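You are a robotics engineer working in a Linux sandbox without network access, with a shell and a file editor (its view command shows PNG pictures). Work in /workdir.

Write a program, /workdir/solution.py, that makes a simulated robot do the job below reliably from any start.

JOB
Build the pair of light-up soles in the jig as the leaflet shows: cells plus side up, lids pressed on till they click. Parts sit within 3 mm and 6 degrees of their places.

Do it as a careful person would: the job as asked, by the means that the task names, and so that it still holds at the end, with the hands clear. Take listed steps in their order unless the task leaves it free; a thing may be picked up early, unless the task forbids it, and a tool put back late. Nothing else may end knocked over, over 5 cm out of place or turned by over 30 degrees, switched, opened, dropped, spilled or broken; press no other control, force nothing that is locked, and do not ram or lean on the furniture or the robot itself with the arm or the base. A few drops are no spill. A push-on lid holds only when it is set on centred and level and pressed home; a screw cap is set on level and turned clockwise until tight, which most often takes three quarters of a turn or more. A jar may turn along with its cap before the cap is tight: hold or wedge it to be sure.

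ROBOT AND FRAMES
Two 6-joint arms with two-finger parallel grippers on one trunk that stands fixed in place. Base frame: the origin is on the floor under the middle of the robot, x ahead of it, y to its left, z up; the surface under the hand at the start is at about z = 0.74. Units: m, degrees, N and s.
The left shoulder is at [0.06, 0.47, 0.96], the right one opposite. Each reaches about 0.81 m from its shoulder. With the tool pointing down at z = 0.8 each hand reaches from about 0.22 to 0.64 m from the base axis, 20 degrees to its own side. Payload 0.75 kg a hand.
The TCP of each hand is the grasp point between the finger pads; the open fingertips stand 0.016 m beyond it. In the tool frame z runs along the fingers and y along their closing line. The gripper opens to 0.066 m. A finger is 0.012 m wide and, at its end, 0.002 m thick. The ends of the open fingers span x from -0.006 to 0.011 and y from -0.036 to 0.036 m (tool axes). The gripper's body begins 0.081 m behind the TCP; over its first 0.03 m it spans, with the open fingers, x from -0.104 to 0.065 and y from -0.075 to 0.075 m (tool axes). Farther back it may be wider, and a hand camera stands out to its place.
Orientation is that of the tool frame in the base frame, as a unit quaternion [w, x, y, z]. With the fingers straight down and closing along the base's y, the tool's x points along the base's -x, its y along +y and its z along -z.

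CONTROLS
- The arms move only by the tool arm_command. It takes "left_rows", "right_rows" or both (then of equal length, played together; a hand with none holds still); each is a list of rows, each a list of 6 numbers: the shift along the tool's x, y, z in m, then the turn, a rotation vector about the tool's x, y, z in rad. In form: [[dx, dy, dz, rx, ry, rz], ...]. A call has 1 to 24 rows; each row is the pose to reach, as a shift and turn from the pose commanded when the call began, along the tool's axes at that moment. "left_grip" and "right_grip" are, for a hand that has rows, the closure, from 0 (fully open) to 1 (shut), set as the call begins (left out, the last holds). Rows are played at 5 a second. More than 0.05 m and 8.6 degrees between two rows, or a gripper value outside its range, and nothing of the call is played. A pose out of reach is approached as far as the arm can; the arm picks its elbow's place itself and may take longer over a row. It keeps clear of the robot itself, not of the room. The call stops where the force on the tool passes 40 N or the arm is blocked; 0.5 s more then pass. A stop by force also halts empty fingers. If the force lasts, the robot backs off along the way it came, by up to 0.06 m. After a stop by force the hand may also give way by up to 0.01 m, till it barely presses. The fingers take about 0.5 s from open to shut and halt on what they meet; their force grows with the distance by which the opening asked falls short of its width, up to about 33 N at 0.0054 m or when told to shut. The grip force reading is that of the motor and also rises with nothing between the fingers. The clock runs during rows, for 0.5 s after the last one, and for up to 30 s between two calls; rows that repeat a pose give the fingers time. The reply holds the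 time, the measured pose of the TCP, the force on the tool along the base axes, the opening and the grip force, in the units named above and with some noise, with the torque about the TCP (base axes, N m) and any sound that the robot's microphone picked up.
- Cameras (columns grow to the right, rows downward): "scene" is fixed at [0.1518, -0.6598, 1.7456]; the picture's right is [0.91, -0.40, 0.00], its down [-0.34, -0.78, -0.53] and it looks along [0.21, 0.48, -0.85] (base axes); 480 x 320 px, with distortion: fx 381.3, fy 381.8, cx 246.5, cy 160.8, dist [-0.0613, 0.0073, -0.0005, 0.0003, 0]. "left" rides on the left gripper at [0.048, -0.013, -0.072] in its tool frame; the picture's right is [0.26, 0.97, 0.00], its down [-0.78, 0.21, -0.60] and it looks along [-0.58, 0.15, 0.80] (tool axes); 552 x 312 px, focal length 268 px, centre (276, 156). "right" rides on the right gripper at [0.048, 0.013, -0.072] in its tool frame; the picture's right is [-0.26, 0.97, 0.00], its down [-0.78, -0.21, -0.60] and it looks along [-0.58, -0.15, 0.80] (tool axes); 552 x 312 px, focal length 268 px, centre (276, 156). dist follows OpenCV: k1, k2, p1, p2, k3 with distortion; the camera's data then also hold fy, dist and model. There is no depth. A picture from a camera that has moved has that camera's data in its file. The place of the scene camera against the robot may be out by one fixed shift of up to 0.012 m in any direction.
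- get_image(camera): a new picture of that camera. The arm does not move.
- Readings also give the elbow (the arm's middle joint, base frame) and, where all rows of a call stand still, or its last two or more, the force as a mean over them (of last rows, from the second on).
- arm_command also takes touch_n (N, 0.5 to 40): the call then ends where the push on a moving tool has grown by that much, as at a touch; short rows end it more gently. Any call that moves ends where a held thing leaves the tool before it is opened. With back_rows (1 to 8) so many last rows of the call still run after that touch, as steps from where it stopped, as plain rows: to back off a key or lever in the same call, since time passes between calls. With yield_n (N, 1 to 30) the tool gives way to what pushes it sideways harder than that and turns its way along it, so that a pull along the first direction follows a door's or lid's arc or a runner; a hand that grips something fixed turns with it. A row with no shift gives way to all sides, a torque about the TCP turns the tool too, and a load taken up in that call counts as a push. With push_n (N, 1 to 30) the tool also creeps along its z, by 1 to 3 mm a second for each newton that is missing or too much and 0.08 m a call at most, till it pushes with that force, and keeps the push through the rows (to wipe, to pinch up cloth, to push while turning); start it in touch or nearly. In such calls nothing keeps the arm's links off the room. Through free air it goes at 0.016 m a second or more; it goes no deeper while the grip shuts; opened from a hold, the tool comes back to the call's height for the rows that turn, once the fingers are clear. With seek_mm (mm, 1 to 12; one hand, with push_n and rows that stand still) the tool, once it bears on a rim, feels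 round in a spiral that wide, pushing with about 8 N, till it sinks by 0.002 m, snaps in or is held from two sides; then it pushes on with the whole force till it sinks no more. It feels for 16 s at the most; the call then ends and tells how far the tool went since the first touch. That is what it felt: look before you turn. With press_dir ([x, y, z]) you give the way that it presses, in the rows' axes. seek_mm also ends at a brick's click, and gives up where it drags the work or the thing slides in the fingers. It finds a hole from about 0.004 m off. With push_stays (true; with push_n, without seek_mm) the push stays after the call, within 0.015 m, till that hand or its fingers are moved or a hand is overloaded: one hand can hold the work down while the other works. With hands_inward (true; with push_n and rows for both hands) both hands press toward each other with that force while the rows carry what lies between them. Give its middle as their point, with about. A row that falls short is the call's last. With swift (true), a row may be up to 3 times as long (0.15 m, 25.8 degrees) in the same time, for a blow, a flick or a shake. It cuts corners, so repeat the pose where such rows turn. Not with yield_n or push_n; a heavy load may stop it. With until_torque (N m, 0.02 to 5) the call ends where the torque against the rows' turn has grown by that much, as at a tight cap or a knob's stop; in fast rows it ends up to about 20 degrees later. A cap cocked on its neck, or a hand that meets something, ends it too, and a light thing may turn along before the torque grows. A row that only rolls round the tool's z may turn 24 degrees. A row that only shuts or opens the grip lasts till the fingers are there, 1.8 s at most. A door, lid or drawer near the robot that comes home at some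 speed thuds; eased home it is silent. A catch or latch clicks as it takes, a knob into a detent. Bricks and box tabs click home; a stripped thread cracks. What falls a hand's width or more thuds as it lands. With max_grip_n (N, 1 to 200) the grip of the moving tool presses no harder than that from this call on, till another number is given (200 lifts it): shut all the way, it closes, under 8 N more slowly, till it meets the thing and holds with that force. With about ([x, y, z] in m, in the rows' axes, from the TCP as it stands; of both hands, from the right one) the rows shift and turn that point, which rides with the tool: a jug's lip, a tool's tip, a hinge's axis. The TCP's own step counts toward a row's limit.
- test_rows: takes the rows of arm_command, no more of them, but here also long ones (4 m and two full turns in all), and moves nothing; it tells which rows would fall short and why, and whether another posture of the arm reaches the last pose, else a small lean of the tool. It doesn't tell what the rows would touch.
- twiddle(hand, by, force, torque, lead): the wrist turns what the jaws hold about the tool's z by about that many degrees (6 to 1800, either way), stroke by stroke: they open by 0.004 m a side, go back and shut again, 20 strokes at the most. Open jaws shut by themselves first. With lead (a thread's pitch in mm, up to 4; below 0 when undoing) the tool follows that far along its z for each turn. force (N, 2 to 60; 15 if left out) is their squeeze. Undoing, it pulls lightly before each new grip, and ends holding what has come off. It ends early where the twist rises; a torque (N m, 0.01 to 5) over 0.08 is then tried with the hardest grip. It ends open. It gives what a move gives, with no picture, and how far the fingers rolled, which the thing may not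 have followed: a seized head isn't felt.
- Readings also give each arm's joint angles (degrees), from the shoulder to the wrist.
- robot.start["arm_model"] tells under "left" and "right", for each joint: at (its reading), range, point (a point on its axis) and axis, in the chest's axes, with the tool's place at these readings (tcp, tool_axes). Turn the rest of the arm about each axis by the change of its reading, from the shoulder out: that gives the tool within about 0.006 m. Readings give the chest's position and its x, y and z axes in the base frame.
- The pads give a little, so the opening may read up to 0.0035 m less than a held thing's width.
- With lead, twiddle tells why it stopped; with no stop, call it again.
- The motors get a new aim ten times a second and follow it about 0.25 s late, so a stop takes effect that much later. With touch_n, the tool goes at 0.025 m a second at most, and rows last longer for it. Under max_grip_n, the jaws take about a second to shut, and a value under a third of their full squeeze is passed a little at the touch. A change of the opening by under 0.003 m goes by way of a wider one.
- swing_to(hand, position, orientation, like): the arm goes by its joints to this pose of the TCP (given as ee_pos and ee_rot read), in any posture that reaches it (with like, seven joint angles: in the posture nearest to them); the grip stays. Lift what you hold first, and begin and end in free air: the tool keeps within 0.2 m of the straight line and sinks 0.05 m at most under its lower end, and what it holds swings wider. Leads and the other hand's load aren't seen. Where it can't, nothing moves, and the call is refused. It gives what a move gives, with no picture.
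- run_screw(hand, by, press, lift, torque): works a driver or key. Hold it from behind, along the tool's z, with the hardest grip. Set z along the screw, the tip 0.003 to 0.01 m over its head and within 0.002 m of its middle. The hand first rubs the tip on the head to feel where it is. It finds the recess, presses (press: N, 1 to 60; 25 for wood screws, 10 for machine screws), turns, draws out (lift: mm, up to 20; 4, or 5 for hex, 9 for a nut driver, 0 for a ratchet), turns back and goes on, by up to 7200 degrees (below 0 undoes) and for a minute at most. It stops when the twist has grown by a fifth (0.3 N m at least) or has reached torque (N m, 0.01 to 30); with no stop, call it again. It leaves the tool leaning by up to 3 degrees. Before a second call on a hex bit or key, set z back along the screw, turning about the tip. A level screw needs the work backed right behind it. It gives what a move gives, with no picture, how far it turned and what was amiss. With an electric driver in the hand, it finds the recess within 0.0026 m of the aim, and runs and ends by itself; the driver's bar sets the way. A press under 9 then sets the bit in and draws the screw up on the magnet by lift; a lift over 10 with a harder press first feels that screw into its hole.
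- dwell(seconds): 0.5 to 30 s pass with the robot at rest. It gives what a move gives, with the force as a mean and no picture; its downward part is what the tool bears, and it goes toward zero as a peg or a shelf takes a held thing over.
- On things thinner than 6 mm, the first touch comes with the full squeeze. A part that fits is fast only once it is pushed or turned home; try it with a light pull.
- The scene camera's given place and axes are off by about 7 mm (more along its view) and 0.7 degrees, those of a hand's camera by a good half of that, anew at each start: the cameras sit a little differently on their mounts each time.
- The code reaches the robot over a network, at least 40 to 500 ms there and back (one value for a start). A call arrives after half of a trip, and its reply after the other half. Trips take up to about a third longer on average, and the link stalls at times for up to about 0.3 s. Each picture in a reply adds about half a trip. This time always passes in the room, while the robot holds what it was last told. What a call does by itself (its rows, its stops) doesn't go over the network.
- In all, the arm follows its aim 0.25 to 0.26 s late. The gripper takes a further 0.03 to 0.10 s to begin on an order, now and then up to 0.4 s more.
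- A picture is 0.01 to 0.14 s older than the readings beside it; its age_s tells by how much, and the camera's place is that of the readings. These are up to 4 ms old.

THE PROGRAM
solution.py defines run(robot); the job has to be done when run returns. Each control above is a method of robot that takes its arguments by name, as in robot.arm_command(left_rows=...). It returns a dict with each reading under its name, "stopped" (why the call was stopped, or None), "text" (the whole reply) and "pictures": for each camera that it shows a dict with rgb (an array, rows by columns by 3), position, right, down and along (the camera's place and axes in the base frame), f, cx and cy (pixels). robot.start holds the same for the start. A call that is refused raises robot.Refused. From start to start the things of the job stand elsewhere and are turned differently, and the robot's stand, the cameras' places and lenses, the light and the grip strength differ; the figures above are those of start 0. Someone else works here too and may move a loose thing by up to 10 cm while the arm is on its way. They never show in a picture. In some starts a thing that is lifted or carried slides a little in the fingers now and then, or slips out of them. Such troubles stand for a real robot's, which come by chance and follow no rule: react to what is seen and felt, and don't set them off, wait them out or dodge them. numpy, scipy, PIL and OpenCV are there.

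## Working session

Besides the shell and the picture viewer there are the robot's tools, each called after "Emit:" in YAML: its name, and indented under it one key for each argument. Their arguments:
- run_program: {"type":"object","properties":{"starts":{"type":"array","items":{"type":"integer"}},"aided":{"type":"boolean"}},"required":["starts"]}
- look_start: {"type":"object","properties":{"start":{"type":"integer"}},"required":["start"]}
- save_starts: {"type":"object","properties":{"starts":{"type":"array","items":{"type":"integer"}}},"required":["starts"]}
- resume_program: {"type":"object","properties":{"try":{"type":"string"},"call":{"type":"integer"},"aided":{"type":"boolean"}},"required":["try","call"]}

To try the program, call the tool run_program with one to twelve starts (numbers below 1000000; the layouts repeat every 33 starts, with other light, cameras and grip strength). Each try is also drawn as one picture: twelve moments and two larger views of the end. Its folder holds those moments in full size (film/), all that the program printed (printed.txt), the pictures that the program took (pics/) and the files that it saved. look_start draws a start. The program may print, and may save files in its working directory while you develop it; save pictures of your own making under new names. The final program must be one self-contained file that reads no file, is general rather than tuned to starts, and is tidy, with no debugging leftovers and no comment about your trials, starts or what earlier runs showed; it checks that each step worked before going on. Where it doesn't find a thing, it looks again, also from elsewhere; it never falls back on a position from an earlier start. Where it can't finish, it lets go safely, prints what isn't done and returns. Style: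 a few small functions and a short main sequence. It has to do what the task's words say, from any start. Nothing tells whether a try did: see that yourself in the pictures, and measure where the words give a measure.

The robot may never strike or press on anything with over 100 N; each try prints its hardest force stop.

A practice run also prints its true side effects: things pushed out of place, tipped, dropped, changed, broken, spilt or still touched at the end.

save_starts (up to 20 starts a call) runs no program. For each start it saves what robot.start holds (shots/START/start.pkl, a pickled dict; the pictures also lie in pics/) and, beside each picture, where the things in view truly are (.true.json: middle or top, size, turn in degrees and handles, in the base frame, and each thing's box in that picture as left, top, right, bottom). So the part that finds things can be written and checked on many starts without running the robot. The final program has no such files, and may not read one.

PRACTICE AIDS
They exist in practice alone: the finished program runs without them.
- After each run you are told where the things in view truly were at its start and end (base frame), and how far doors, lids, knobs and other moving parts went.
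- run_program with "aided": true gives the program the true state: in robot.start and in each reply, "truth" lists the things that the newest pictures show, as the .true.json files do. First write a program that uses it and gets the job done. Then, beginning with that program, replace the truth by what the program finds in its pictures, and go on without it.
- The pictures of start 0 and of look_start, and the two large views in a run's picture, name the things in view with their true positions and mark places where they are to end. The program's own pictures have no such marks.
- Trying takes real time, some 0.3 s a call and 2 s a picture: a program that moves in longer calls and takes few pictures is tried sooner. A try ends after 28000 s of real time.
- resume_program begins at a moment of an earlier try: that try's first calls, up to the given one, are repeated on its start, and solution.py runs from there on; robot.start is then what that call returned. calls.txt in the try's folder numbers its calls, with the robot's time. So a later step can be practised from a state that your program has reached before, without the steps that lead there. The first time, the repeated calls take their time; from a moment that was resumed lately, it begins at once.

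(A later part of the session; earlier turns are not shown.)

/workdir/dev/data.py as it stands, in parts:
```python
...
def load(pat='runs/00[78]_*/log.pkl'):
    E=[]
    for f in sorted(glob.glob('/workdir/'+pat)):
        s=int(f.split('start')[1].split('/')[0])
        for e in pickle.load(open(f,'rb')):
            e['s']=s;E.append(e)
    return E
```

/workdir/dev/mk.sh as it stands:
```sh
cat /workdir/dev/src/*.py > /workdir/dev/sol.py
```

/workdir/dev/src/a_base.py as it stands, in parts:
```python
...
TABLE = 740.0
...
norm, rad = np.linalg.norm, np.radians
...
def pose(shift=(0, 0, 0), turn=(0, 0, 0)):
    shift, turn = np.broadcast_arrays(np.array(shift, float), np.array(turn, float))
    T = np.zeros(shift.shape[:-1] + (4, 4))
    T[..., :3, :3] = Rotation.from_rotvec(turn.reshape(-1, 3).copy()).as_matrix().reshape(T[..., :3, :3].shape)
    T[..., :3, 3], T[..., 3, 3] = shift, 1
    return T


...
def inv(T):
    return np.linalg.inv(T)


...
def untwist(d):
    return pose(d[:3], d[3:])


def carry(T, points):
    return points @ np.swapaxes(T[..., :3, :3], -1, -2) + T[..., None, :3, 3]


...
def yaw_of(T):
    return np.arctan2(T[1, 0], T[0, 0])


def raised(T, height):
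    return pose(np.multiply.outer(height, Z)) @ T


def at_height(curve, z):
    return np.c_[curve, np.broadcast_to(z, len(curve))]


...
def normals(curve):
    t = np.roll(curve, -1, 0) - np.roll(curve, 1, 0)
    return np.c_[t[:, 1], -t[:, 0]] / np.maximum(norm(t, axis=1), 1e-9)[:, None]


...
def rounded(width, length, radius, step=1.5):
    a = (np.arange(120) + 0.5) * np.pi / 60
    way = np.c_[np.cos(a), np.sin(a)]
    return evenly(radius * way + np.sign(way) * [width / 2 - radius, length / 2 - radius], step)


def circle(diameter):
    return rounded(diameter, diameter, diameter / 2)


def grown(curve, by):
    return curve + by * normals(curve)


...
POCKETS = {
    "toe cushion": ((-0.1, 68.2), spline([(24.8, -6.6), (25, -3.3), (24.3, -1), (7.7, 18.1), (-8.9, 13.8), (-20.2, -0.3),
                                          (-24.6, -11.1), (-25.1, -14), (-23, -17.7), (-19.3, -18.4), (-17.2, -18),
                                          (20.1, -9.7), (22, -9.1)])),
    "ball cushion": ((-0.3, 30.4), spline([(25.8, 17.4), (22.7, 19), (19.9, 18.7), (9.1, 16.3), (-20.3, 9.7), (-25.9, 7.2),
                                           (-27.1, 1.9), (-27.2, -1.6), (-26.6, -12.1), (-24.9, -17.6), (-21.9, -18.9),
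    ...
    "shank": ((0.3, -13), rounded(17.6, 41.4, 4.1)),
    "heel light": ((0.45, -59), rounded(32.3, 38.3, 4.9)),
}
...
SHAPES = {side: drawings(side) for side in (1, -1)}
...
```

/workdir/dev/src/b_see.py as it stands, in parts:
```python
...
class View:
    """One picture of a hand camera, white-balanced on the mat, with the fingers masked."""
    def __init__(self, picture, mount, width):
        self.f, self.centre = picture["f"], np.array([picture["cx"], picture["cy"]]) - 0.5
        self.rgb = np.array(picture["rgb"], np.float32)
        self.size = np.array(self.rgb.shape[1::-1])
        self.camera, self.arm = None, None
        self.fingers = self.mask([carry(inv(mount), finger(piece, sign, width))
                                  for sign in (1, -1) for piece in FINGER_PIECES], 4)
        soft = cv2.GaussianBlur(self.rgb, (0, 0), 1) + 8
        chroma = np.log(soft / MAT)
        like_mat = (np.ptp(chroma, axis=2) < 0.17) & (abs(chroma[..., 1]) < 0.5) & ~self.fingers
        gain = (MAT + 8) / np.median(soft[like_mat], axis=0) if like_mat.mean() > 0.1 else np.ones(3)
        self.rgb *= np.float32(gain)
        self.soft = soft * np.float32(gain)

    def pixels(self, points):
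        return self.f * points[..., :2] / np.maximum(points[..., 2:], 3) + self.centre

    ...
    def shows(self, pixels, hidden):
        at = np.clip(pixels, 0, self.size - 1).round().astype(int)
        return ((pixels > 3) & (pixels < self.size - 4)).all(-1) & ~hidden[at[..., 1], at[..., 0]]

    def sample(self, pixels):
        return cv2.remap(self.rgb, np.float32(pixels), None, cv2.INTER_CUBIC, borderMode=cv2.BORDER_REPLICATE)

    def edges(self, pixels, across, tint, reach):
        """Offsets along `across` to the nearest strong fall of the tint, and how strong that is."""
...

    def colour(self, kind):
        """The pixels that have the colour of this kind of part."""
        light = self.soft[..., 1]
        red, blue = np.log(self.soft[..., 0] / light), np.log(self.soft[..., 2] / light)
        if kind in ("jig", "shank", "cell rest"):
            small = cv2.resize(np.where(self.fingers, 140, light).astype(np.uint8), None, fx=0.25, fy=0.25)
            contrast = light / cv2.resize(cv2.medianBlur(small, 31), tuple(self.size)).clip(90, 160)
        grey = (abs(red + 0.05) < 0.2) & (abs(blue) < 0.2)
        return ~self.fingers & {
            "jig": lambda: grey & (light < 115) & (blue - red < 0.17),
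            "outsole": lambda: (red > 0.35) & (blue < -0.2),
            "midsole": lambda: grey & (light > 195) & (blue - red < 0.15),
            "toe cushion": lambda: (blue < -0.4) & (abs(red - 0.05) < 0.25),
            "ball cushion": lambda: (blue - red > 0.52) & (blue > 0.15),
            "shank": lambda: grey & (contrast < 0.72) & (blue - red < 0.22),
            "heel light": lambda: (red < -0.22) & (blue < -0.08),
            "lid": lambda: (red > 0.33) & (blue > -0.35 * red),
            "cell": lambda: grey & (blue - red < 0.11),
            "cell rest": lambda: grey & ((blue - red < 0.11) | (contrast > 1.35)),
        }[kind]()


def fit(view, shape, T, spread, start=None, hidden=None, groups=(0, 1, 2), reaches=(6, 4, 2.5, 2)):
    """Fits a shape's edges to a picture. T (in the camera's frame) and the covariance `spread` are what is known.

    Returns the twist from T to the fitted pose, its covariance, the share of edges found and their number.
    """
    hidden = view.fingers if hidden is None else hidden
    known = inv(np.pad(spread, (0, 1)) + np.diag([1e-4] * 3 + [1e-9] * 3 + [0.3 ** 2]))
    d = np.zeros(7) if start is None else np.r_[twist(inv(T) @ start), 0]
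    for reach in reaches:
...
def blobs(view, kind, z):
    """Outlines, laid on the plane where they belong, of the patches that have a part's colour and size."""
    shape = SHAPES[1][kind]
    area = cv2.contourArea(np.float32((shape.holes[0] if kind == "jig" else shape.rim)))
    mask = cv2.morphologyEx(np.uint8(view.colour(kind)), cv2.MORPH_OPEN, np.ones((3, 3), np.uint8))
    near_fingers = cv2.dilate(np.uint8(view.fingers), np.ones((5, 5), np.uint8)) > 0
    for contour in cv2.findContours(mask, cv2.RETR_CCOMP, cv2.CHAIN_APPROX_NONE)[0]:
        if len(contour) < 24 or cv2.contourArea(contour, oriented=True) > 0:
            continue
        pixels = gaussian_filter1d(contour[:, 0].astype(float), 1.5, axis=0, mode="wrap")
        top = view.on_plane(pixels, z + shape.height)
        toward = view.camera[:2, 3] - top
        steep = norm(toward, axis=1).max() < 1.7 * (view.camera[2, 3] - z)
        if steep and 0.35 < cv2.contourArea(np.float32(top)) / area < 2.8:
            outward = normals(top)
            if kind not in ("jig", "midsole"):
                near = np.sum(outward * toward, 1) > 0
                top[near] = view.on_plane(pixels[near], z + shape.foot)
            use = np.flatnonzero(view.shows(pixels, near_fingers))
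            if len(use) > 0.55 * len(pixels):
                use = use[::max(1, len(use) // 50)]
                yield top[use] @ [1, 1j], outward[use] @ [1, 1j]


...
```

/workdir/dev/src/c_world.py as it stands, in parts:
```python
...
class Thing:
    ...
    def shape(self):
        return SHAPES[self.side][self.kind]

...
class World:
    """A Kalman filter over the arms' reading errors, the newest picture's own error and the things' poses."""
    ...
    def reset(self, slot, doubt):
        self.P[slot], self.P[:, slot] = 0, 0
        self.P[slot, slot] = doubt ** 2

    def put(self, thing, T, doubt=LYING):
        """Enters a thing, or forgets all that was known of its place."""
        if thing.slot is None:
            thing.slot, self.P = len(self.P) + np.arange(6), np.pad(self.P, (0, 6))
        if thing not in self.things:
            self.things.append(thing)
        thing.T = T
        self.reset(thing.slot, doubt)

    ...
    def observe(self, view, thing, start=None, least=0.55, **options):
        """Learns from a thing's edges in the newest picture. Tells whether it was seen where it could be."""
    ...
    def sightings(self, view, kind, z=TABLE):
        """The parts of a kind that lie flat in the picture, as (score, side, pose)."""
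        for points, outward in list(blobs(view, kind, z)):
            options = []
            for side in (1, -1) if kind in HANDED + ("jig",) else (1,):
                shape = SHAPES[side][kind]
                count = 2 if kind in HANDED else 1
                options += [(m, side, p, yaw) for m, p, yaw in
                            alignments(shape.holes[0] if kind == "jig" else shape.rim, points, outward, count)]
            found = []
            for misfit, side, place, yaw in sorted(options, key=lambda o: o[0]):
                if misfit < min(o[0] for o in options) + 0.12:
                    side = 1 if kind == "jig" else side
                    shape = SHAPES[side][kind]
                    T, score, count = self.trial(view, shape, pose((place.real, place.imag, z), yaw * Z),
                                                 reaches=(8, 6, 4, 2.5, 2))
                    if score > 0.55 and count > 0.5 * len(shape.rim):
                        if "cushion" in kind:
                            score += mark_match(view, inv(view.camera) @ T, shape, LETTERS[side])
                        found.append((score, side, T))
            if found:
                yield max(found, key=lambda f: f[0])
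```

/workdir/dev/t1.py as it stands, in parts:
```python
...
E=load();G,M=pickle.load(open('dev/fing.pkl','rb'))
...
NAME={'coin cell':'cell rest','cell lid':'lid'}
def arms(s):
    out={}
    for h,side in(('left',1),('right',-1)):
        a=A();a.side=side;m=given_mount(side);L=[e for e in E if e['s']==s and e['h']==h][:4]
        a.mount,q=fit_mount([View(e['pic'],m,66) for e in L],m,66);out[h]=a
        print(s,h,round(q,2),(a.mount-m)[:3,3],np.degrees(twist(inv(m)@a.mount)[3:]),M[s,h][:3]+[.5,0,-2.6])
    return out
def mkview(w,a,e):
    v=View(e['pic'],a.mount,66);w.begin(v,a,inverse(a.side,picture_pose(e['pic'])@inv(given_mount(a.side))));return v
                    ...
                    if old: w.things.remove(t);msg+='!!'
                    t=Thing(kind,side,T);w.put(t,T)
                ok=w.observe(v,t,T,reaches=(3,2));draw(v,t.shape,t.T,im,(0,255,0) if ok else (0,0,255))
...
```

View /workdir/v/a.png

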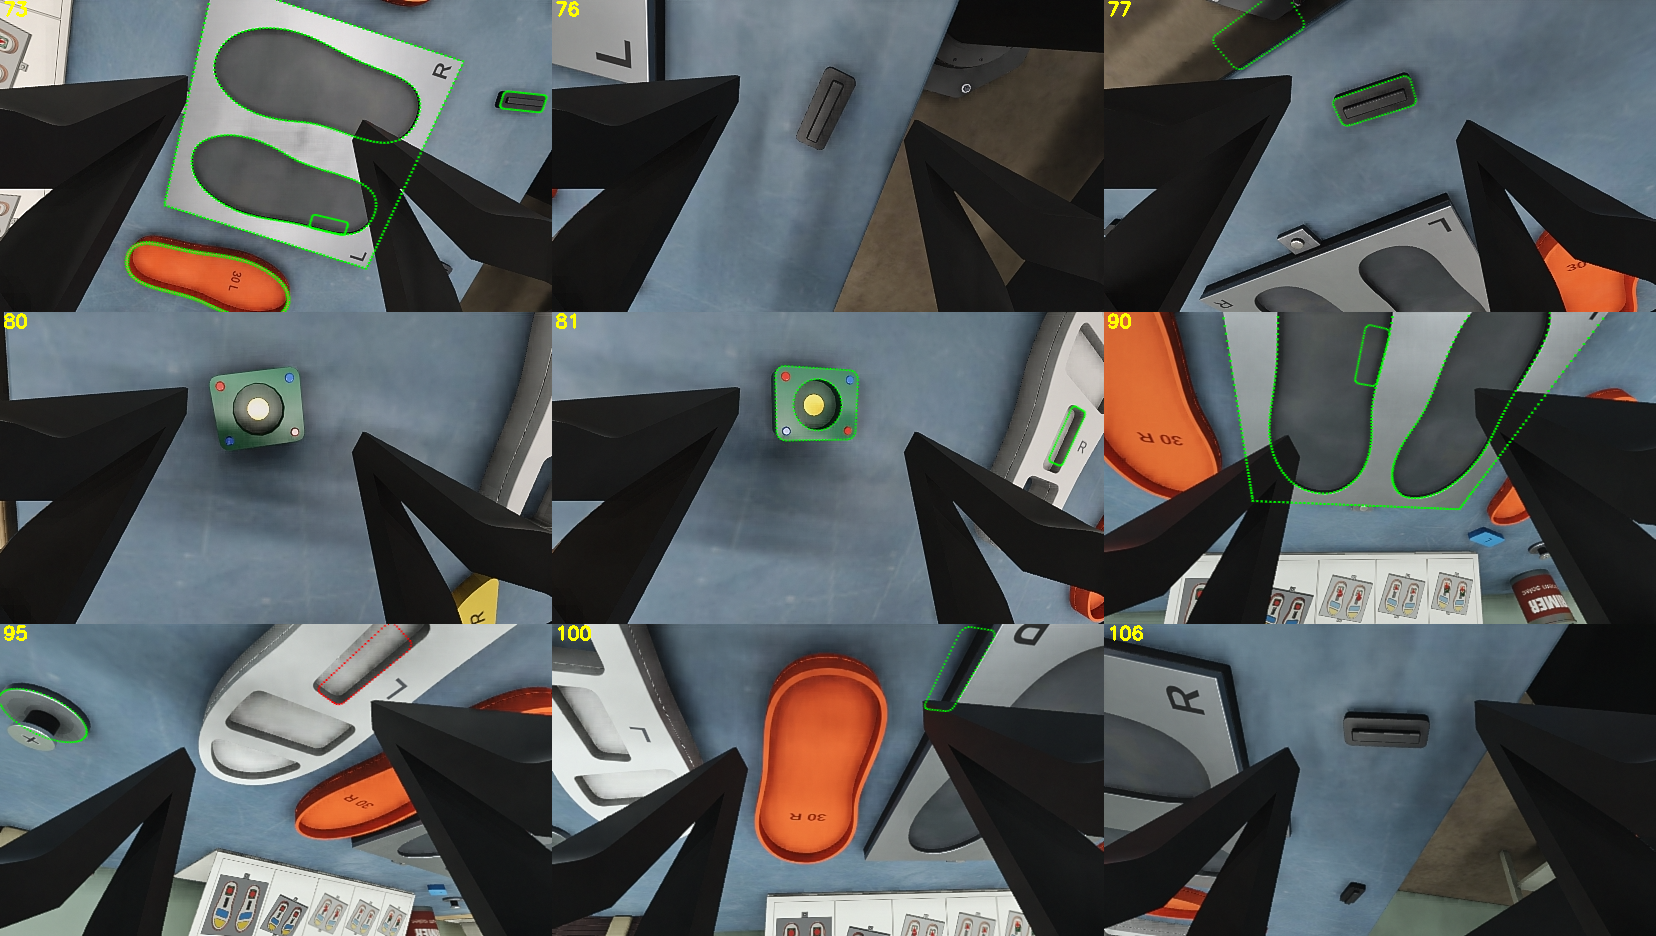

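```bash
cd /workdir; python3 - <<'E'
import re
p='dev/src/c_world.py';s=open(p).read()
s=s.replace('''        thing.T = T
        self.reset(thing.slot, doubt)''','''        thing.T = T
        self.reset(thing.slot, doubt)''')
open(p,'w').write(s)
p='dev/src/a_base.py';s=open(p).read()
s=s.replace('''def raised(''','''def level(T, z):
    return pose((T[0, 3], T[1, 3], z), yaw_of(T) * Z)


def raised(''')
open(p,'w').write(s)
p='dev/t1.py';s=open(p).read()
s=s.replace('w.put(t,T)','w.put(t,level(T,TABLE))')
open(p,'w').write(s)
E
sh dev/mk.sh; cat > dev/t2.py <<'E'
import sys;sys.path.insert(0,'dev')
from t1 import *
OUT=[]
for s in(0,1,2,6,7,12,22):
    ar=arms(s);w=World();L=[e for e in E if e['s']==s];th={}
    def key(t): return (NAME.get(t['name'],t['name']),*t['centre'][:2])
    for rep in range(2):
      for e in L:
        v=mkview(w,ar[e['h']],e)
        for t in e['truth']:
            if 'leaf' in t['name'] or key(t) in th: continue
            n=key(t)[0];T=pose(np.r_[np.array(t['centre'][:2])*1000,740],rad(t['yaw'])*Z)
            th[key(t)]=o=Thing(n.replace('left ','').replace('right ',''),-1 if 'right' in n else 1,T);w.put(o,T,np.r_[.3,.3,.05,.001,.001,.005])
        if rep==0:
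            for kind in('jig','outsole','midsole','toe cushion','ball cushion'):
                for sc,side,T in w.sightings(v,kind):
                    if sc<0.8: continue
                    old=[t for t in w.things if t.kind==kind and norm(t.T[:2,3]-T[:2,3])<50]
                    if kind=='jig' and not old: old=[Thing(kind,1,T)];w.put(old[0],level(T,740))
                    if old: w.observe(v,old[0],T,reaches=(3,2))
        else:
            cur=[th[k] for k in {key(t) for t in e['truth'] if 'leaf' not in t['name']}]+[t for t in w.things if t.kind=='jig']
            seen=[t for t in sorted(cur,key=lambda t:-t.shape.radius) if t.shape.radius>24 and t.kind not in('heel light',) and w.observe(v,t)]
            OUT.append(dict(s=s,i=[id(x) for x in E].index(id(e)),mount=v.arm.mount,camera=v.camera,things=[(t.kind,t.side,t.T.copy()) for t in cur],n=len(seen)))
    print(np.degrees(w.errors[:6]),w.errors[6:9],np.degrees(w.errors[9:12]),np.degrees(w.errors[12:18]),w.errors[18:21],np.degrees(w.errors[21:24]),[t.T[:3,3] for t in w.things if t.kind=='jig'])
pickle.dump(OUT,open('dev/cams.pkl','wb'))
E
python3 dev/t2.py; cat > dev/t3.py <<'E'
import sys;sys.path.insert(0,'dev')
from t1 import *
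C=pickle.load(open('dev/cams.pkl','rb'));S={}
for c in C:
    v=View(E[c['i']]['pic'],c['mount'],66);v.camera=c['camera']
    def add(k,P):
        X=carry(inv(v.camera),P);uv=v.pixels(X);ok=v.shows(uv,v.fingers)&(X[:,2]>30)&((v.camera[2,3]-P[:,2])/norm(X,axis=1)>0.55)
        if ok.sum()>10:
            q=v.soft[uv[ok,1].round().astype(int),uv[ok,0].round().astype(int)];r,b=np.log(q[:,0]/q[:,1]),np.log(q[:,2]/q[:,1]);S.setdefault(k,[]).append(np.c_[r,b,b-r,q[:,1]])
    for k,side,T in c['things']:
        sh=SHAPES[side][k]
        if k=='jig':
            add('pocket',carry(T,at_height(np.vstack([grown(h,-10) for h in sh.holes]),10)));add('plate',carry(T,at_height(grown(sh.rim,-6),12.8)));continue
        add(k,carry(T,at_height(grown(sh.rim,-2.2),sh.height)))
        if sh.radius<40: add('mat',carry(T,at_height(circle(2*sh.radius+16),0)[normals(circle(2*sh.radius+16))@(v.camera[:2,3]-T[:2,3])@np.ones(1) >0] if 0 else at_height(circle(2*sh.radius+40),0)))
        if k=='cell rest': add('cell',carry(T,at_height(circle(14),19.2)))
for k,L in S.items():
    A=np.vstack(L);print(k.ljust(13),len(L),*[np.percentile(A[:,j],[1,5,50,95,99]).round(2 if j<3 else 0).tolist() for j in range(4)])
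E
python3 dev/t3.py
```

```text
0 left 1.0 [ 2.85 -2.03 -5.86] [-0.04 -0.   -0.12] [ 2.85 -2.17 -5.82]
0 right 1.0 [ 1.07 -3.32  5.64] [-0.15  0.01 -0.18] [ 1.16 -3.31  5.67]
[-0.16 -0.04 -0.21  0.04  0.3  -3.75] [-0.09 -0.2   0.9 ] [ 0.09 -0.19 -0.02] [-0.29 -0.09 -0.12  0.92  0.42 -0.85] [0.06 0.19 0.91] [-0.07 -0.19 -0.01] [array([384.98, -24.86, 739.86])]
1 left 1.0 [-3.86  2.1   6.13] [ 0.04  0.09 -0.23] [-3.8   2.04  6.06]
1 right 1.0 [-0.62 -0.14 -0.3 ] [-0.03  0.02  0.14] [-0.6  -0.21 -0.21]
[-1.06 -0.21  0.49  2.69 -1.14  1.48] [-0.05 -0.81 -1.  ] [-0.02 -0.04  0.01] [-0.25  0.08 -0.14 -0.03  0.53 -4.12] [ 0.13 -0.3   0.69] [-0.28 -0.1  -0.02] [array([435.4 , 124.98, 740.  ])]
2 left 1.0 [0.14 0.48 3.91] [-0.06  0.04 -0.13] [ 2.15 -2.78 -4.37]
2 right 1.0 [-4.58  0.7  -0.27] [-0.07  0.08  0.08] [-4.45  0.59 -0.31]
[-0.69  0.05 -0.29  1.88  0.62 -0.01] [-0.12 -0.13  1.31] [ 0.08 -0.08  0.  ] [-1.42  0.72 -1.65  2.08  3.72 -3.22] [ 0.1  -0.97  1.1 ] [-0.26 -0.23 -0.01] [array([434.32, -75.19, 740.12])]
6 left 1.0 [ 5.94  2.63 -8.01] [-0.09  0.06 -0.03] [ 5.94  2.14 -7.86]
6 right 1.0 [-0.67 -2.89 -4.8 ] [-0.05 -0.08 -0.  ] [-0.76 -2.63 -4.81]
[ 0.89 -0.14  0.06 -2.25  0.45 -2.07] [ 0.09 -0.41 -0.05] [-0.18 -0.25 -0.01] [ 0.6   0.26 -0.71 -1.67  0.98 -0.28] [-0.09  0.04  0.65] [ 0.1  -0.06 -0.  ] [array([485.  ,  74.66, 739.99])]
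7 left 1.0 [-0.09  0.83 -7.72] [-0.01  0.04  0.18] [  2.46  -3.14 -17.54]
7 right 0.97 [ 0.4   1.29 -2.  ] [-0.14  0.07 -0.15] [ 0.6   1.32 -1.76]
[ 1.31 -0.28  0.3  -3.36  0.29  0.42] [ 0.27 -0.13 -0.4 ] [-0.22  0.25  0.  ] [-0.14 -0.43  0.5   0.91 -1.18  0.74] [0.01 0.33 0.27] [-0.35 -0.53  0.  ] [array([485.49,  75.17, 739.9 ])]
12 left 1.0 [-0.08  0.74 -2.95] [-0.01  0.05  0.08] [-0.14  0.42 -2.96]
12 right 1.0 [-1.72 -1.26  3.17] [-0.1  -0.1  -0.07] [-1.75 -1.07  3.23]Traceback (most recent call last):
  File "/workdir/dev/t2.py", line 23, in <module>
    seen=[t for t in sorted(cur,key=lambda t:-t.shape.radius) if t.shape.radius>24 and t.kind not in('heel light',) and w.observe(v,t)]
                                                                                                                        ~~~~~~~~~^^^^^
  File "/workdir/dev/sol.py", line 534, in observe
    self.hidden(view, thing), **options)
    ~~~~~~~~~~~^^^^^^^^^^^^^
  File "/workdir/dev/sol.py", line 522, in hidden
    if t not in seats and t.top[2] > thing.top[2] - 5 and t.kind != "jig"
                          ^^^^^
  File "/workdir/dev/sol.py", line 448, in top
    return (self.T @ pose(self.shape.height * Z))[:3, 3]
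                          ^^^^^^^^^^
  File "/workdir/dev/sol.py", line 444, in shape
    return SHAPES[self.side][self.kind]
           ~~~~~~~~~~~~~~~~~^^^^^^^^^^^
KeyError: 'insole bundle'
Traceback (most recent call last):
  File "/workdir/dev/t3.py", line 3, in <module>
    C=pickle.load(open('dev/cams.pkl','rb'));S={}
                  ~~~~^^^^^^^^^^^^^^^^^^^^^
FileNotFoundError: [Errno 2] No such file or directory: 'dev/cams.pkl'
```

```bash
cd /workdir; sed -i "s/'leaf' in t\['name'\]/('leaf' in t['name'] or 'bundle' in t['name'] or 'primer' in t['name'])/; s/if 'leaf' not in t\['name'\]/if key(t) in th/" dev/t2.py; python3 dev/t2.py | tail -3; python3 dev/t3.py
```

```text
22 left 1.0 [ 2.35 -1.07 -1.6 ] [-0.    0.03 -0.3 ] [ 2.41 -1.06 -1.66]
22 right 1.0 [-2.04 -2.42  7.05] [-0.01  0.02  0.12] [-2.04 -2.39  7.01]
[ 0.96 -1.65  2.2  -3.78 -4.19 -2.88] [-0.08 -0.55  1.13] [ 0.21 -0.13 -0.03] [-0.33 -0.25  0.19  0.73  0.14  1.29] [0.05 0.18 0.39] [-0.32 -0.16  0.01] [array([486.36, 174.49, 739.56])]
outsole       130 [0.57, 0.62, 0.72, 0.82, 0.87] [-0.64, -0.61, -0.49, -0.29, -0.21] [-1.43, -1.39, -1.22, -0.94, -0.79] [85.0, 95.0, 118.0, 143.0, 153.0]
lid           42 [-0.14, -0.11, 0.8, 1.15, 1.21] [-0.15, -0.13, -0.06, 0.1, 0.12] [-1.33, -1.28, -0.86, 0.21, 0.25] [43.0, 52.0, 97.0, 134.0, 147.0]
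mat           483 [-0.2, -0.17, -0.14, -0.09, 0.05] [-0.14, 0.07, 0.1, 0.13, 0.13] [-0.08, 0.17, 0.24, 0.29, 0.32] [83.0, 108.0, 141.0, 164.0, 184.0]
midsole       102 [-0.05, 0.0, 0.02, 0.05, 0.05] [-0.04, -0.03, -0.02, -0.0, 0.03] [-0.09, -0.08, -0.04, -0.01, 0.08] [91.0, 199.0, 234.0, 260.0, 268.0]
pocket        107 [-0.06, -0.05, -0.01, 0.01, 0.02] [-0.02, -0.01, 0.02, 0.04, 0.05] [-0.03, -0.01, 0.03, 0.07, 0.08] [74.0, 78.0, 93.0, 117.0, 128.0]
plate         120 [-0.05, -0.02, 0.01, 0.03, 0.04] [-0.03, -0.02, -0.0, 0.03, 0.04] [-0.05, -0.04, -0.01, 0.04, 0.06] [128.0, 141.0, 185.0, 246.0, 267.0]
toe cushion   55 [-0.1, 0.05, 0.13, 0.17, 0.21] [-1.27, -1.19, -0.92, -0.58, 0.07] [-1.46, -1.35, -1.05, -0.67, 0.18] [97.0, 170.0, 215.0, 240.0, 249.0]
shank         50 [-0.16, -0.13, 0.01, 0.03, 0.05] [-0.03, -0.02, 0.01, 0.1, 0.11] [-0.07, -0.05, -0.0, 0.23, 0.26] [38.0, 43.0, 71.0, 127.0, 142.0]
ball cushion  64 [-0.8, -0.75, -0.62, -0.43, -0.36] [0.2, 0.21, 0.27, 0.38, 0.41] [0.56, 0.66, 0.9, 1.12, 1.18] [100.0, 116.0, 161.0, 185.0, 195.0]
cell rest     47 [-0.14, -0.09, -0.0, 0.03, 0.04] [-0.07, -0.03, 0.02, 0.09, 0.12] [-0.09, -0.05, 0.02, 0.2, 0.25] [42.0, 99.0, 179.0, 240.0, 261.0]
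cell          38 [-0.06, -0.03, 0.01, 0.04, 0.05] [-0.08, -0.07, -0.0, 0.03, 0.05] [-0.1, -0.09, -0.02, 0.04, 0.09] [90.0, 149.0, 216.0, 292.0, 307.0]
heel light    49 [-0.86, -0.82, -0.54, 0.26, 0.84] [-0.37, -0.36, -0.24, 0.13, 0.45] [-1.09, -0.48, 0.32, 0.73, 0.96] [40.0, 65.0, 143.0, 184.0, 198.0]
```

```bash
cd /workdir; python3 - <<'E'
p='dev/src/b_see.py';s=open(p).read()
a=s.index('    def colour(self, kind):');b=s.index('def fit(view')
s=s[:a]+'''    def patches(self, kind):
        """Masks of the pixels that have the colour of this kind of part."""
        red, blue, light, grey = self.red, self.blue, self.light, self.grey
        return {
            "jig": lambda: [grey & (light < 105), grey & (light < 135)],
            "outsole": lambda: [(red > 0.3) & (blue < -0.25 * red)],
            "midsole": lambda: [grey & (light > 170), grey & (light > 205)],
            "toe cushion": lambda: [(blue < -0.35) & (abs(red - 0.1) < 0.2)],
            "ball cushion": lambda: [(blue - red > 0.47) & (blue > 0.14)],
            "shank": lambda: [(grey & (light < 130)) | (light < 60)],
            "heel light": lambda: [(red < -0.05) & (blue < -0.02) & (red + blue < -0.17)],
            "lid": lambda: [(red > 0.22) & (blue > -0.3 * red)],
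            "cell": lambda: [grey],
            "cell rest": lambda: [grey],
        }[kind]()


'''+s[b:]
s=s.replace('''        self.soft = soft * np.float32(gain)
''','''        soft *= np.float32(gain)
        self.light = soft[..., 1]
        self.red, self.blue = np.log(soft[..., 0] / self.light), np.log(soft[..., 2] / self.light)
        self.grey = (abs(self.red) < 0.13) & (abs(self.blue) < 0.12) & (self.blue - self.red < 0.12)
        self.mat = (abs(self.red + 0.16) < 0.1) & (abs(self.blue - 0.11) < 0.08) & ~self.grey & ~self.fingers
''')
s=s.replace('''    mask = cv2.morphologyEx(np.uint8(view.colour(kind)), cv2.MORPH_OPEN, np.ones((3, 3), np.uint8))
''','''    masks = [cv2.morphologyEx(np.uint8(m & ~view.fingers), cv2.MORPH_OPEN, np.ones((3, 3), np.uint8)) for m in view.patches(kind)]
''')
s=s.replace('for contour in cv2.findContours(mask, cv2.RETR_CCOMP, cv2.CHAIN_APPROX_NONE)[0]:','for contour in [c for mask in masks for c in cv2.findContours(mask, cv2.RETR_CCOMP, cv2.CHAIN_APPROX_NONE)[0]]:')
s=s.replace('''            if len(use) > 0.55 * len(pixels):
''','''            around = (pixels - 5 * normals(pixels))[use]
            on_mat = kind == "jig" or z > TABLE + 1 or np.sum(view.shows(around, ~view.mat)) > 0.5 * len(use)
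            if len(use) > 0.55 * len(pixels) and on_mat:
''')
open(p,'w').write(s)
p='dev/src/c_world.py';s=open(p).read()
s=s.replace('''        for points, outward in list(blobs(view, kind, z)):
            options = []
''','''        taken = []
        for points, outward in list(blobs(view, kind, z)):
            options = []
            if any(abs(points.mean() - at) < 0.5 * SHAPES[1][kind].radius for at in taken):
                continue
''').replace('''                yield max(found, key=lambda f: f[0])
''','''                best = max(found, key=lambda f: f[0])
                taken += [best[2][:2, 3] @ [1, 1j]] * int(best[0] > 0.75)
                yield best
''')
open(p,'w').write(s)
E
sh dev/mk.sh; cat > dev/t4.py <<'E'
import sys;sys.path.insert(0,'dev')
from t1 import *
C=pickle.load(open('dev/cams.pkl','rb'))
def groups(k,side):
    s=SHAPES[side][k];G=[('top',s.rim,s.height,1,0,s.tint),('foot',s.rim,s.foot,1,1,s.tint)]
    if k=='heel light': G+=[('well',s.holes[0],s.height,-1,0,s.tint),('gold',circle(9),8.5,1,2,np.array([1,.5,-1]))]
    if k=='shank': G=[('top',s.rim,7,1,-1,s.tint),G[1],('rib',rounded(5,31,.3),9,1,0,np.zeros(3))]
    if k=='cell rest': G+=[('cell',circle(20),19.2,1,0,np.zeros(3))]
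    if k=='midsole': G+=[(n,h,zz,1,-2,np.ones(3)) for n,h,zz in zip(('toeF','ballF','shankF'),s.holes,(11,11,11))]
    if k=='outsole': G+=[('floor',s.holes[0],3,1,-2,np.array([1,0,0]))]
    return G
for K in sys.argv[1:]:
  par=None
  for it in range(4):
    Hs=0;bs=0;cnt=0;rs=[]
    for c in C:
      if c['s']==22: continue
      for k,side,T in c['things']:
        if k!=K: continue
        X=(inv(c['camera'])@T)[:3,3]
        if norm(X)>(175 if 'sole' not in k else 230) or X[2]<60: continue
        v=c.setdefault('v',None) or View(E[c['i']]['pic'],c['mount'],66);M0=inv(c['camera'])@T;sig=np.r_[1.5,1.5,.6,.003,.003,.02]
        G=groups(k,side)
        if par is None: par=np.zeros(2*len(G))
        d,_,sh,n=fit(v,SHAPES[side][k],M0,np.diag(sig**2))
        if sh<0.6 or n<30: continue
        M=M0@untwist(d);Js=[];r=[];W=[]
        for gi,(nm,cur,z,sg,vis,tint) in enumerate(G):
            P=at_height(grown(cur,par[2*gi]),z+par[2*gi+1]);N=at_height(normals(cur),0);Q=carry(M,P);o=N@M[:3,:3].T*sg;uv=v.pixels(Q)
            f=-np.sum(Q*o,1)/norm(Q,axis=1);ok=v.shows(uv,v.fingers)&(Q[:,2]>30)&{0:True,1:f>0.25,-1:f<0.03,2:(-Q@M[:3,2]/norm(Q,axis=1))>0.85,-2:f<-0.3}[vis]
            if ok.sum()<3: continue
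            P,N,Q,o,uv=P[ok],N[ok],Q[ok],o[ok],uv[ok];al=v.pixels(Q+.1*np.cross(M[:3,2],o))-uv;ac=al[:,::-1]*[-1,1]/norm(al,axis=1)[:,None]
            off,stg=v.edges(uv,ac,tint,(6,4,3,2)[it]);sl=np.c_[ac,-np.sum(ac*Q[:,:2],1)/Q[:,2]]*v.f/Q[:,2:]@M[:3,:3]
            J=np.zeros((len(P),6+len(par)));J[:,:6]=np.c_[sl,np.cross(P,sl)];J[:,6+2*gi]=np.sum(sl*N,1);J[:,7+2*gi]=sl[:,2]
            Js.append(J);r.append(off);W.append(np.clip((stg-2)/10,0,1)/(1+(off/(4,2,1,1)[it])**2))
        J,r,W=np.vstack(Js),np.concatenate(r),np.concatenate(W);H=J.T@(J*W[:,None]);b=J.T@(W*r);H[:6,:6]+=np.diag(1/sig**2);b[:6]-=d/sig**2
        A=H[6:,:6]@inv(H[:6,:6]);Hs=Hs+H[6:,6:]-A@H[:6,6:];bs=bs+b[6:]-A@b[:6];cnt+=1
    par+=np.linalg.solve(Hs+0.01*np.eye(len(par)),bs)
  sd=np.sqrt(np.diag(inv(Hs+0.01*np.eye(len(par)))))
  print(K,cnt,[f'{g[0]} dr {par[2*i]:.2f}±{sd[2*i]:.2f} z {g[2]+par[2*i+1]:.2f}±{sd[2*i+1]:.2f}' for i,g in enumerate(G)])
E
python3 dev/t4.py outsole midsole 'toe cushion' 'ball cushion' shank 'heel light' lid 'cell rest'; python3 dev/t1.py 12 6 7 | grep -v '^[a-z]' | cut -c1-150
```

```text
outsole 32 ['top dr -0.10±0.04 z 14.36±0.19', 'foot dr -0.15±0.14 z 0.81±0.36', 'floor dr -0.02±0.09 z 4.57±0.23']
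midsole 58 ['top dr -0.01±0.03 z 18.36±0.13', 'foot dr 0.23±0.10 z 1.77±0.24', 'toeF dr 0.12±0.09 z 12.80±0.17', 'ballF dr 0.06±0.08 z 12.85±0.16', 'shankF dr -0.01±0.10 z 12.92±0.19']
toe cushion 18 ['top dr -0.02±0.06 z 9.75±0.39', 'foot dr -0.13±0.19 z 1.10±0.61']
ball cushion 21 ['top dr 0.00±0.04 z 9.55±0.27', 'foot dr 0.01±0.17 z 1.02±0.45']
shank 19 ['top dr 0.13±0.05 z 5.95±0.38', 'foot dr -0.24±0.30 z 0.77±0.82', 'rib dr -0.22±0.02 z 8.83±0.34']
heel light 19 ['top dr 0.13±0.07 z 17.12±0.47', 'foot dr -0.27±0.22 z -0.56±0.74', 'well dr -0.24±0.05 z 17.09±0.47', 'gold dr 0.34±0.04 z 9.37±0.52']
lid 17 ['top dr -0.50±0.07 z 9.06±0.63', 'foot dr -3.05±0.21 z -0.51±0.80']
cell rest 18 ['top dr -0.47±0.10 z 3.69±0.71', 'foot dr -3.14±0.32 z -4.36±0.90', 'cell dr -0.20±0.06 z 18.40±0.64']
12 left 1.0 [-0.08  0.74 -2.95] [-0.01  0.05  0.08] [-0.14  0.42 -2.96]
12 right 1.0 [-1.72 -1.26  3.17] [-0.1  -0.1  -0.07] [-1.75 -1.07  3.23]
70 jig |  jigL:0.93
71 jig |  jigL:0.97 outsoleR:0.75 ball cushionL:1.35 shankL:0.73
72 jig |  jigL:0.93 shankL:0.68X
73 jig |  jigL:0.97 outsoleL:0.97 shankL:0.92
74 left outsole |  outsoleL:0.99 toe cushionR:1.83 ball cushionL:1.90
75 left outsole |  lidL:0.75
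76 shank |  shankL:0.97
77 shank |  shankL:0.83
78 shank |  shankL:0.97
79 heel light |  heel lightL:0.94
80 heel light |  heel lightL:0.96
81 heel light |  heel lightL:0.93
82 right midsole |  midsoleR:0.98 ball cushionL:1.91 heel lightL:0.94 shankL:0.60 cell restL:0.84X
83 right midsole |  midsoleR:0.98 toe cushionR:1.81
84 right toe cushion |  toe cushionR:1.80
85 right toe cushion |  toe cushionR:1.78 lidL:0.60
86 right toe cushion |  toe cushionR:1.78 lidL:0.65
87 cell lid |  lidL:0.83
88 cell lid |  lidL:0.99
89 cell lid |  outsoleL:0.91 lidL:0.83
90 jig |  jigL:0.91
91 jig |  jigL:0.91
92 jig |  jigL:0.87
93 jig |  jigL:0.87
94 left midsole |  outsoleR:0.90 cell restL:0.69
95 left midsole |  cell restL:0.74
96 left toe cushion |  toe cushionL:1.85
97 left toe cushion |  toe cushionL:1.84 ball cushionR:1.88
98 left toe cushion |  toe cushionL:1.85
99 right outsole |  outsoleR:0.98 midsoleL:0.98
100 right outsole | 
101 right ball cushion |  ball cushionR:1.85
102 right ball cushion |  ball cushionR:1.84
103 right ball cushion |  ball cushionR:1.85
104 shank |  jigL:0.88 ball cushionR:1.86 shankL:0.88
105 shank |  shankL:0.87
106 shank |  shankL:0.84
107 heel light |  heel lightL:0.91 cell restL:0.73
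108 heel light |  heel lightL:0.97
109 heel light |  heel lightL:0.92
110 coin cell |  heel lightL:0.96 shankL:0.73 cell restL:0.96
111 coin cell |  heel lightL:0.83 shankL:0.62X cell restL:0.96
112 coin cell |  heel lightL:0.95 shankL:0.74 cell restL:0.96
6 left 1.0 [ 5.94  2.63 -8.01] [-0.09  0.06 -0.03] [ 5.94  2.14 -7.86]
6 right 1.0 [-0.67 -2.89 -4.8 ] [-0.05 -0.08 -0.  ] [-0.76 -2.63 -4.81]
151 jig |  jigL:0.95 heel lightL:0.90
152 jig |  jigL:0.95 ball cushionR:1.88
153 jig |  jigL:0.96 outsoleR:0.97 toe cushionL:1.92 ball cushionR:1.89 heel lightL:0.91
154 jig |  jigL:0.94
155 left outsole |  outsoleL:0.92 midsoleR:0.97
156 left outsole |  toe cushionR:1.80 ball cushionR:1.14 lidL:0.79 shankL:0.60
157 left ball cushion |  ball cushionL:1.89 heel lightL:0.93
158 left ball cushion |  ball cushionL:1.92
159 left ball cushion |  ball cushionL:1.86 shankL:0.61X
160 shank |  shankL:0.98
161 shank |  shankL:0.87
162 shank |  heel lightL:0.94 shankL:0.97
163 heel light |  ball cushionL:1.93 heel lightL:0.94
164 heel light |  ball cushionL:1.92 heel lightL:0.92 shankL:0.55X
165 heel light |  heel lightL:0.93
166 right midsole |  jigL:0.90 outsoleL:0.96 toe cushionR:1.86 ball cushionL:1.89 heel lightL:0.94 lidL:0.94
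167 right midsole | 
168 right ball cushion |  ball cushionR:1.81
169 right ball cushion |  ball cushionR:1.86!! shankL:0.62
170 right ball cushion |  ball cushionR:1.88
171 right toe cushion |  toe cushionR:1.82 ball cushionL:1.46
172 right toe cushion |  toe cushionR:1.81 ball cushionL:1.92 lidL:0.71
173 right toe cushion |  toe cushionR:1.82
174 cell lid |  outsoleL:0.93 lidL:0.63
175 cell lid |  toe cushionR:1.82 lidL:0.81
176 cell lid |  toe cushionR:1.81 lidL:0.67
177 jig |  jigL:0.92 heel lightL:0.93
178 jig |  jigL:0.82
179 jig |  jigL:0.85 outsoleR:0.95
180 jig |  jigL:0.84
181 left midsole |  outsoleR:0.93 midsoleL:0.97 toe cushionL:1.94 lidL:0.90
182 left midsole |  midsoleL:0.96 heel lightL:0.86 shankL:0.77 cell restL:0.92
183 left toe cushion |  toe cushionL:1.89
184 left toe cushion |  toe cushionL:1.90 heel lightL:0.92
185 left toe cushion |  toe cushionL:1.83 heel lightL:0.94
186 right outsole |  outsoleR:0.98 heel lightL:0.87
187 shank |  midsoleL:0.91 shankL:0.96
188 shank |  lidL:0.88 shankL:0.99
189 shank |  lidL:0.78 shankL:0.93
190 heel light |  heel lightL:0.96
191 heel light |  heel lightL:0.94
192 heel light |  midsoleL:0.94 heel lightL:0.94
193 coin cell |  shankL:0.83 cell restL:0.97
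194 coin cell |  cell restL:0.76
195 coin cell |  cell restL:0.96
196 cell lid |  lidL:0.87 shankL:0.77
197 cell lid |  lidL:0.78 shankL:0.81
198 cell lid |  lidL:0.93
7 left 1.0 [-0.09  0.83 -7.72] [-0.01  0.04  0.18] [  2.46  -3.14 -17.54]
7 right 0.97 [ 0.4   1.29 -2.  ] [-0.14  0.07 -0.15] [ 0.6   1.32 -1.76]
199 jig |  jigL:0.96 outsoleR:0.85 toe cushionL:1.86
200 jig |  jigL:0.95
201 jig |  jigL:0.96 outsoleR:0.94 toe cushionL:1.90
202 jig |  jigL:0.96
203 left ball cushion |  ball cushionL:1.88
204 left ball cushion |  ball cushionL:1.71 heel lightL:0.88
205 left ball cushion |  ball cushionL:1.92
206 left toe cushion |  jigL:0.85 jigL:0.85 toe cushionL:1.88
207 left toe cushion |  toe cushionL:1.93
208 left toe cushion |  toe cushionL:1.86
209 shank |  toe cushionL:1.87 shankL:0.95
210 shank |  jigL:0.89 shankL:0.95
211 shank |  toe cushionL:1.88 shankL:0.94
212 heel light |  heel lightL:0.92
213 heel light |  ball cushionL:1.91 heel lightL:0.91
214 heel light |  ball cushionL:1.89 heel lightL:0.95 shankL:0.64
215 coin cell |  ball cushionL:1.93 lidL:0.77 cell restL:0.97
216 coin cell |  lidL:0.88 cell restL:0.73
217 coin cell |  ball cushionL:1.93 cell restL:0.97
218 right midsole |  midsoleR:0.97 shankL:0.84
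219 right midsole |  outsoleL:0.93 midsoleR:0.97 toe cushionL:1.91 shankL:0.82
220 cell lid |  lidL:0.84 cell restL:0.82
221 cell lid |  toe cushionR:1.88 lidL:0.88 cell restL:0.81
222 cell lid |  lidL:0.90
223 jig |  jigL:0.92
224 jig |  jigL:0.89
225 jig |  jigL:0.96
226 jig |  jigL:0.92 shankL:0.63X
227 left midsole |  midsoleL:0.97 cell restL:0.77
228 left midsole |  midsoleL:0.91
229 right outsole | 
230 right outsole |  outsoleR:0.98
231 right ball cushion |  ball cushionR:1.92
232 right ball cushion |  ball cushionR:1.89 shankL:0.81
233 right ball cushion |  ball cushionR:1.89
234 shank | !! ball cushionR:1.11 shankL:0.84
235 shank | !! ball cushionR:1.90 shankL:0.84
236 shank |  ball cushionR:1.87 shankL:0.85
237 heel light |  heel lightL:0.93 cell restL:0.80
238 heel light |  heel lightL:0.96 cell restL:0.78
239 heel light |  heel lightL:0.94 cell restL:0.69
240 coin cell |  cell restL:0.96
241 coin cell |  heel lightL:0.96 cell restL:0.97
242 coin cell |  heel lightL:0.97 cell restL:0.97
```

```bash
cd /workdir; cat > dev/t5.py <<'E'
import sys;sys.path.insert(0,'dev')
from t1 import *
C=pickle.load(open('dev/cams.pkl','rb'));rows=[]
for K,circs in(('lid',[(12.5,9.3),(13,5),(10,0)]),('cell rest',[(20,0),(19.5,3.5),(10,16),(10,19.2)]),('heel light',[(10.75,16.5),(5,9)])):
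    L=[]
    for c in C:
        for k,side,T in c['things']:
            X=(inv(c['camera'])@T)[:3,3]
            if k==K and X[2]>50 and norm(X)<190 and abs(X[0]/X[2])<0.85 and abs(X[1]/X[2])<0.45 and c['s']!=22: L.append(((c['camera'][2,3]-740)/norm(X),c,T))
    L.sort(key=lambda l:l[0]);ims=[]
    for el,c,T in L[:6]:
        v=View(E[c['i']]['pic'],c['mount'],66);M=inv(c['camera'])@T
        to=c['camera'][:3,3]-T[:3,3]-[0,0,7];dd=norm(to);to/=dd;r=np.cross(Z,to);r/=norm(r);u=np.cross(to,r);g=np.linspace(-24,24,276)
        P=T[:3,3]+[0,0,7]+g[None,:,None]*r-g[:,None,None]*u
        im=(255*(v.sample(v.pixels(carry(inv(c['camera']),P))).clip(0,255)/255)**0.7).astype('u1')[...,::-1].copy()
        for rr,z in circs:
            Q=carry(T,at_height(circle(2*rr),z))[::2]-T[:3,3]-[0,0,7];k=dd/(dd-Q@to)
            for a,b in zip(Q@r*k,-Q@u*k): cv2.circle(im,(int((a+24)/48*275+.5),int((b+24)/48*275+.5)),1,(0,255,0),-1)
        cv2.putText(im,str(int(np.degrees(np.arcsin(el)))),(3,15),0,.6,(0,255,255),2);ims.append(im)
    rows.append(np.hstack(ims))
cv2.imwrite('v/a.png',np.vstack(rows))
E
python3 dev/t5.py
```

```text
(no output)
```

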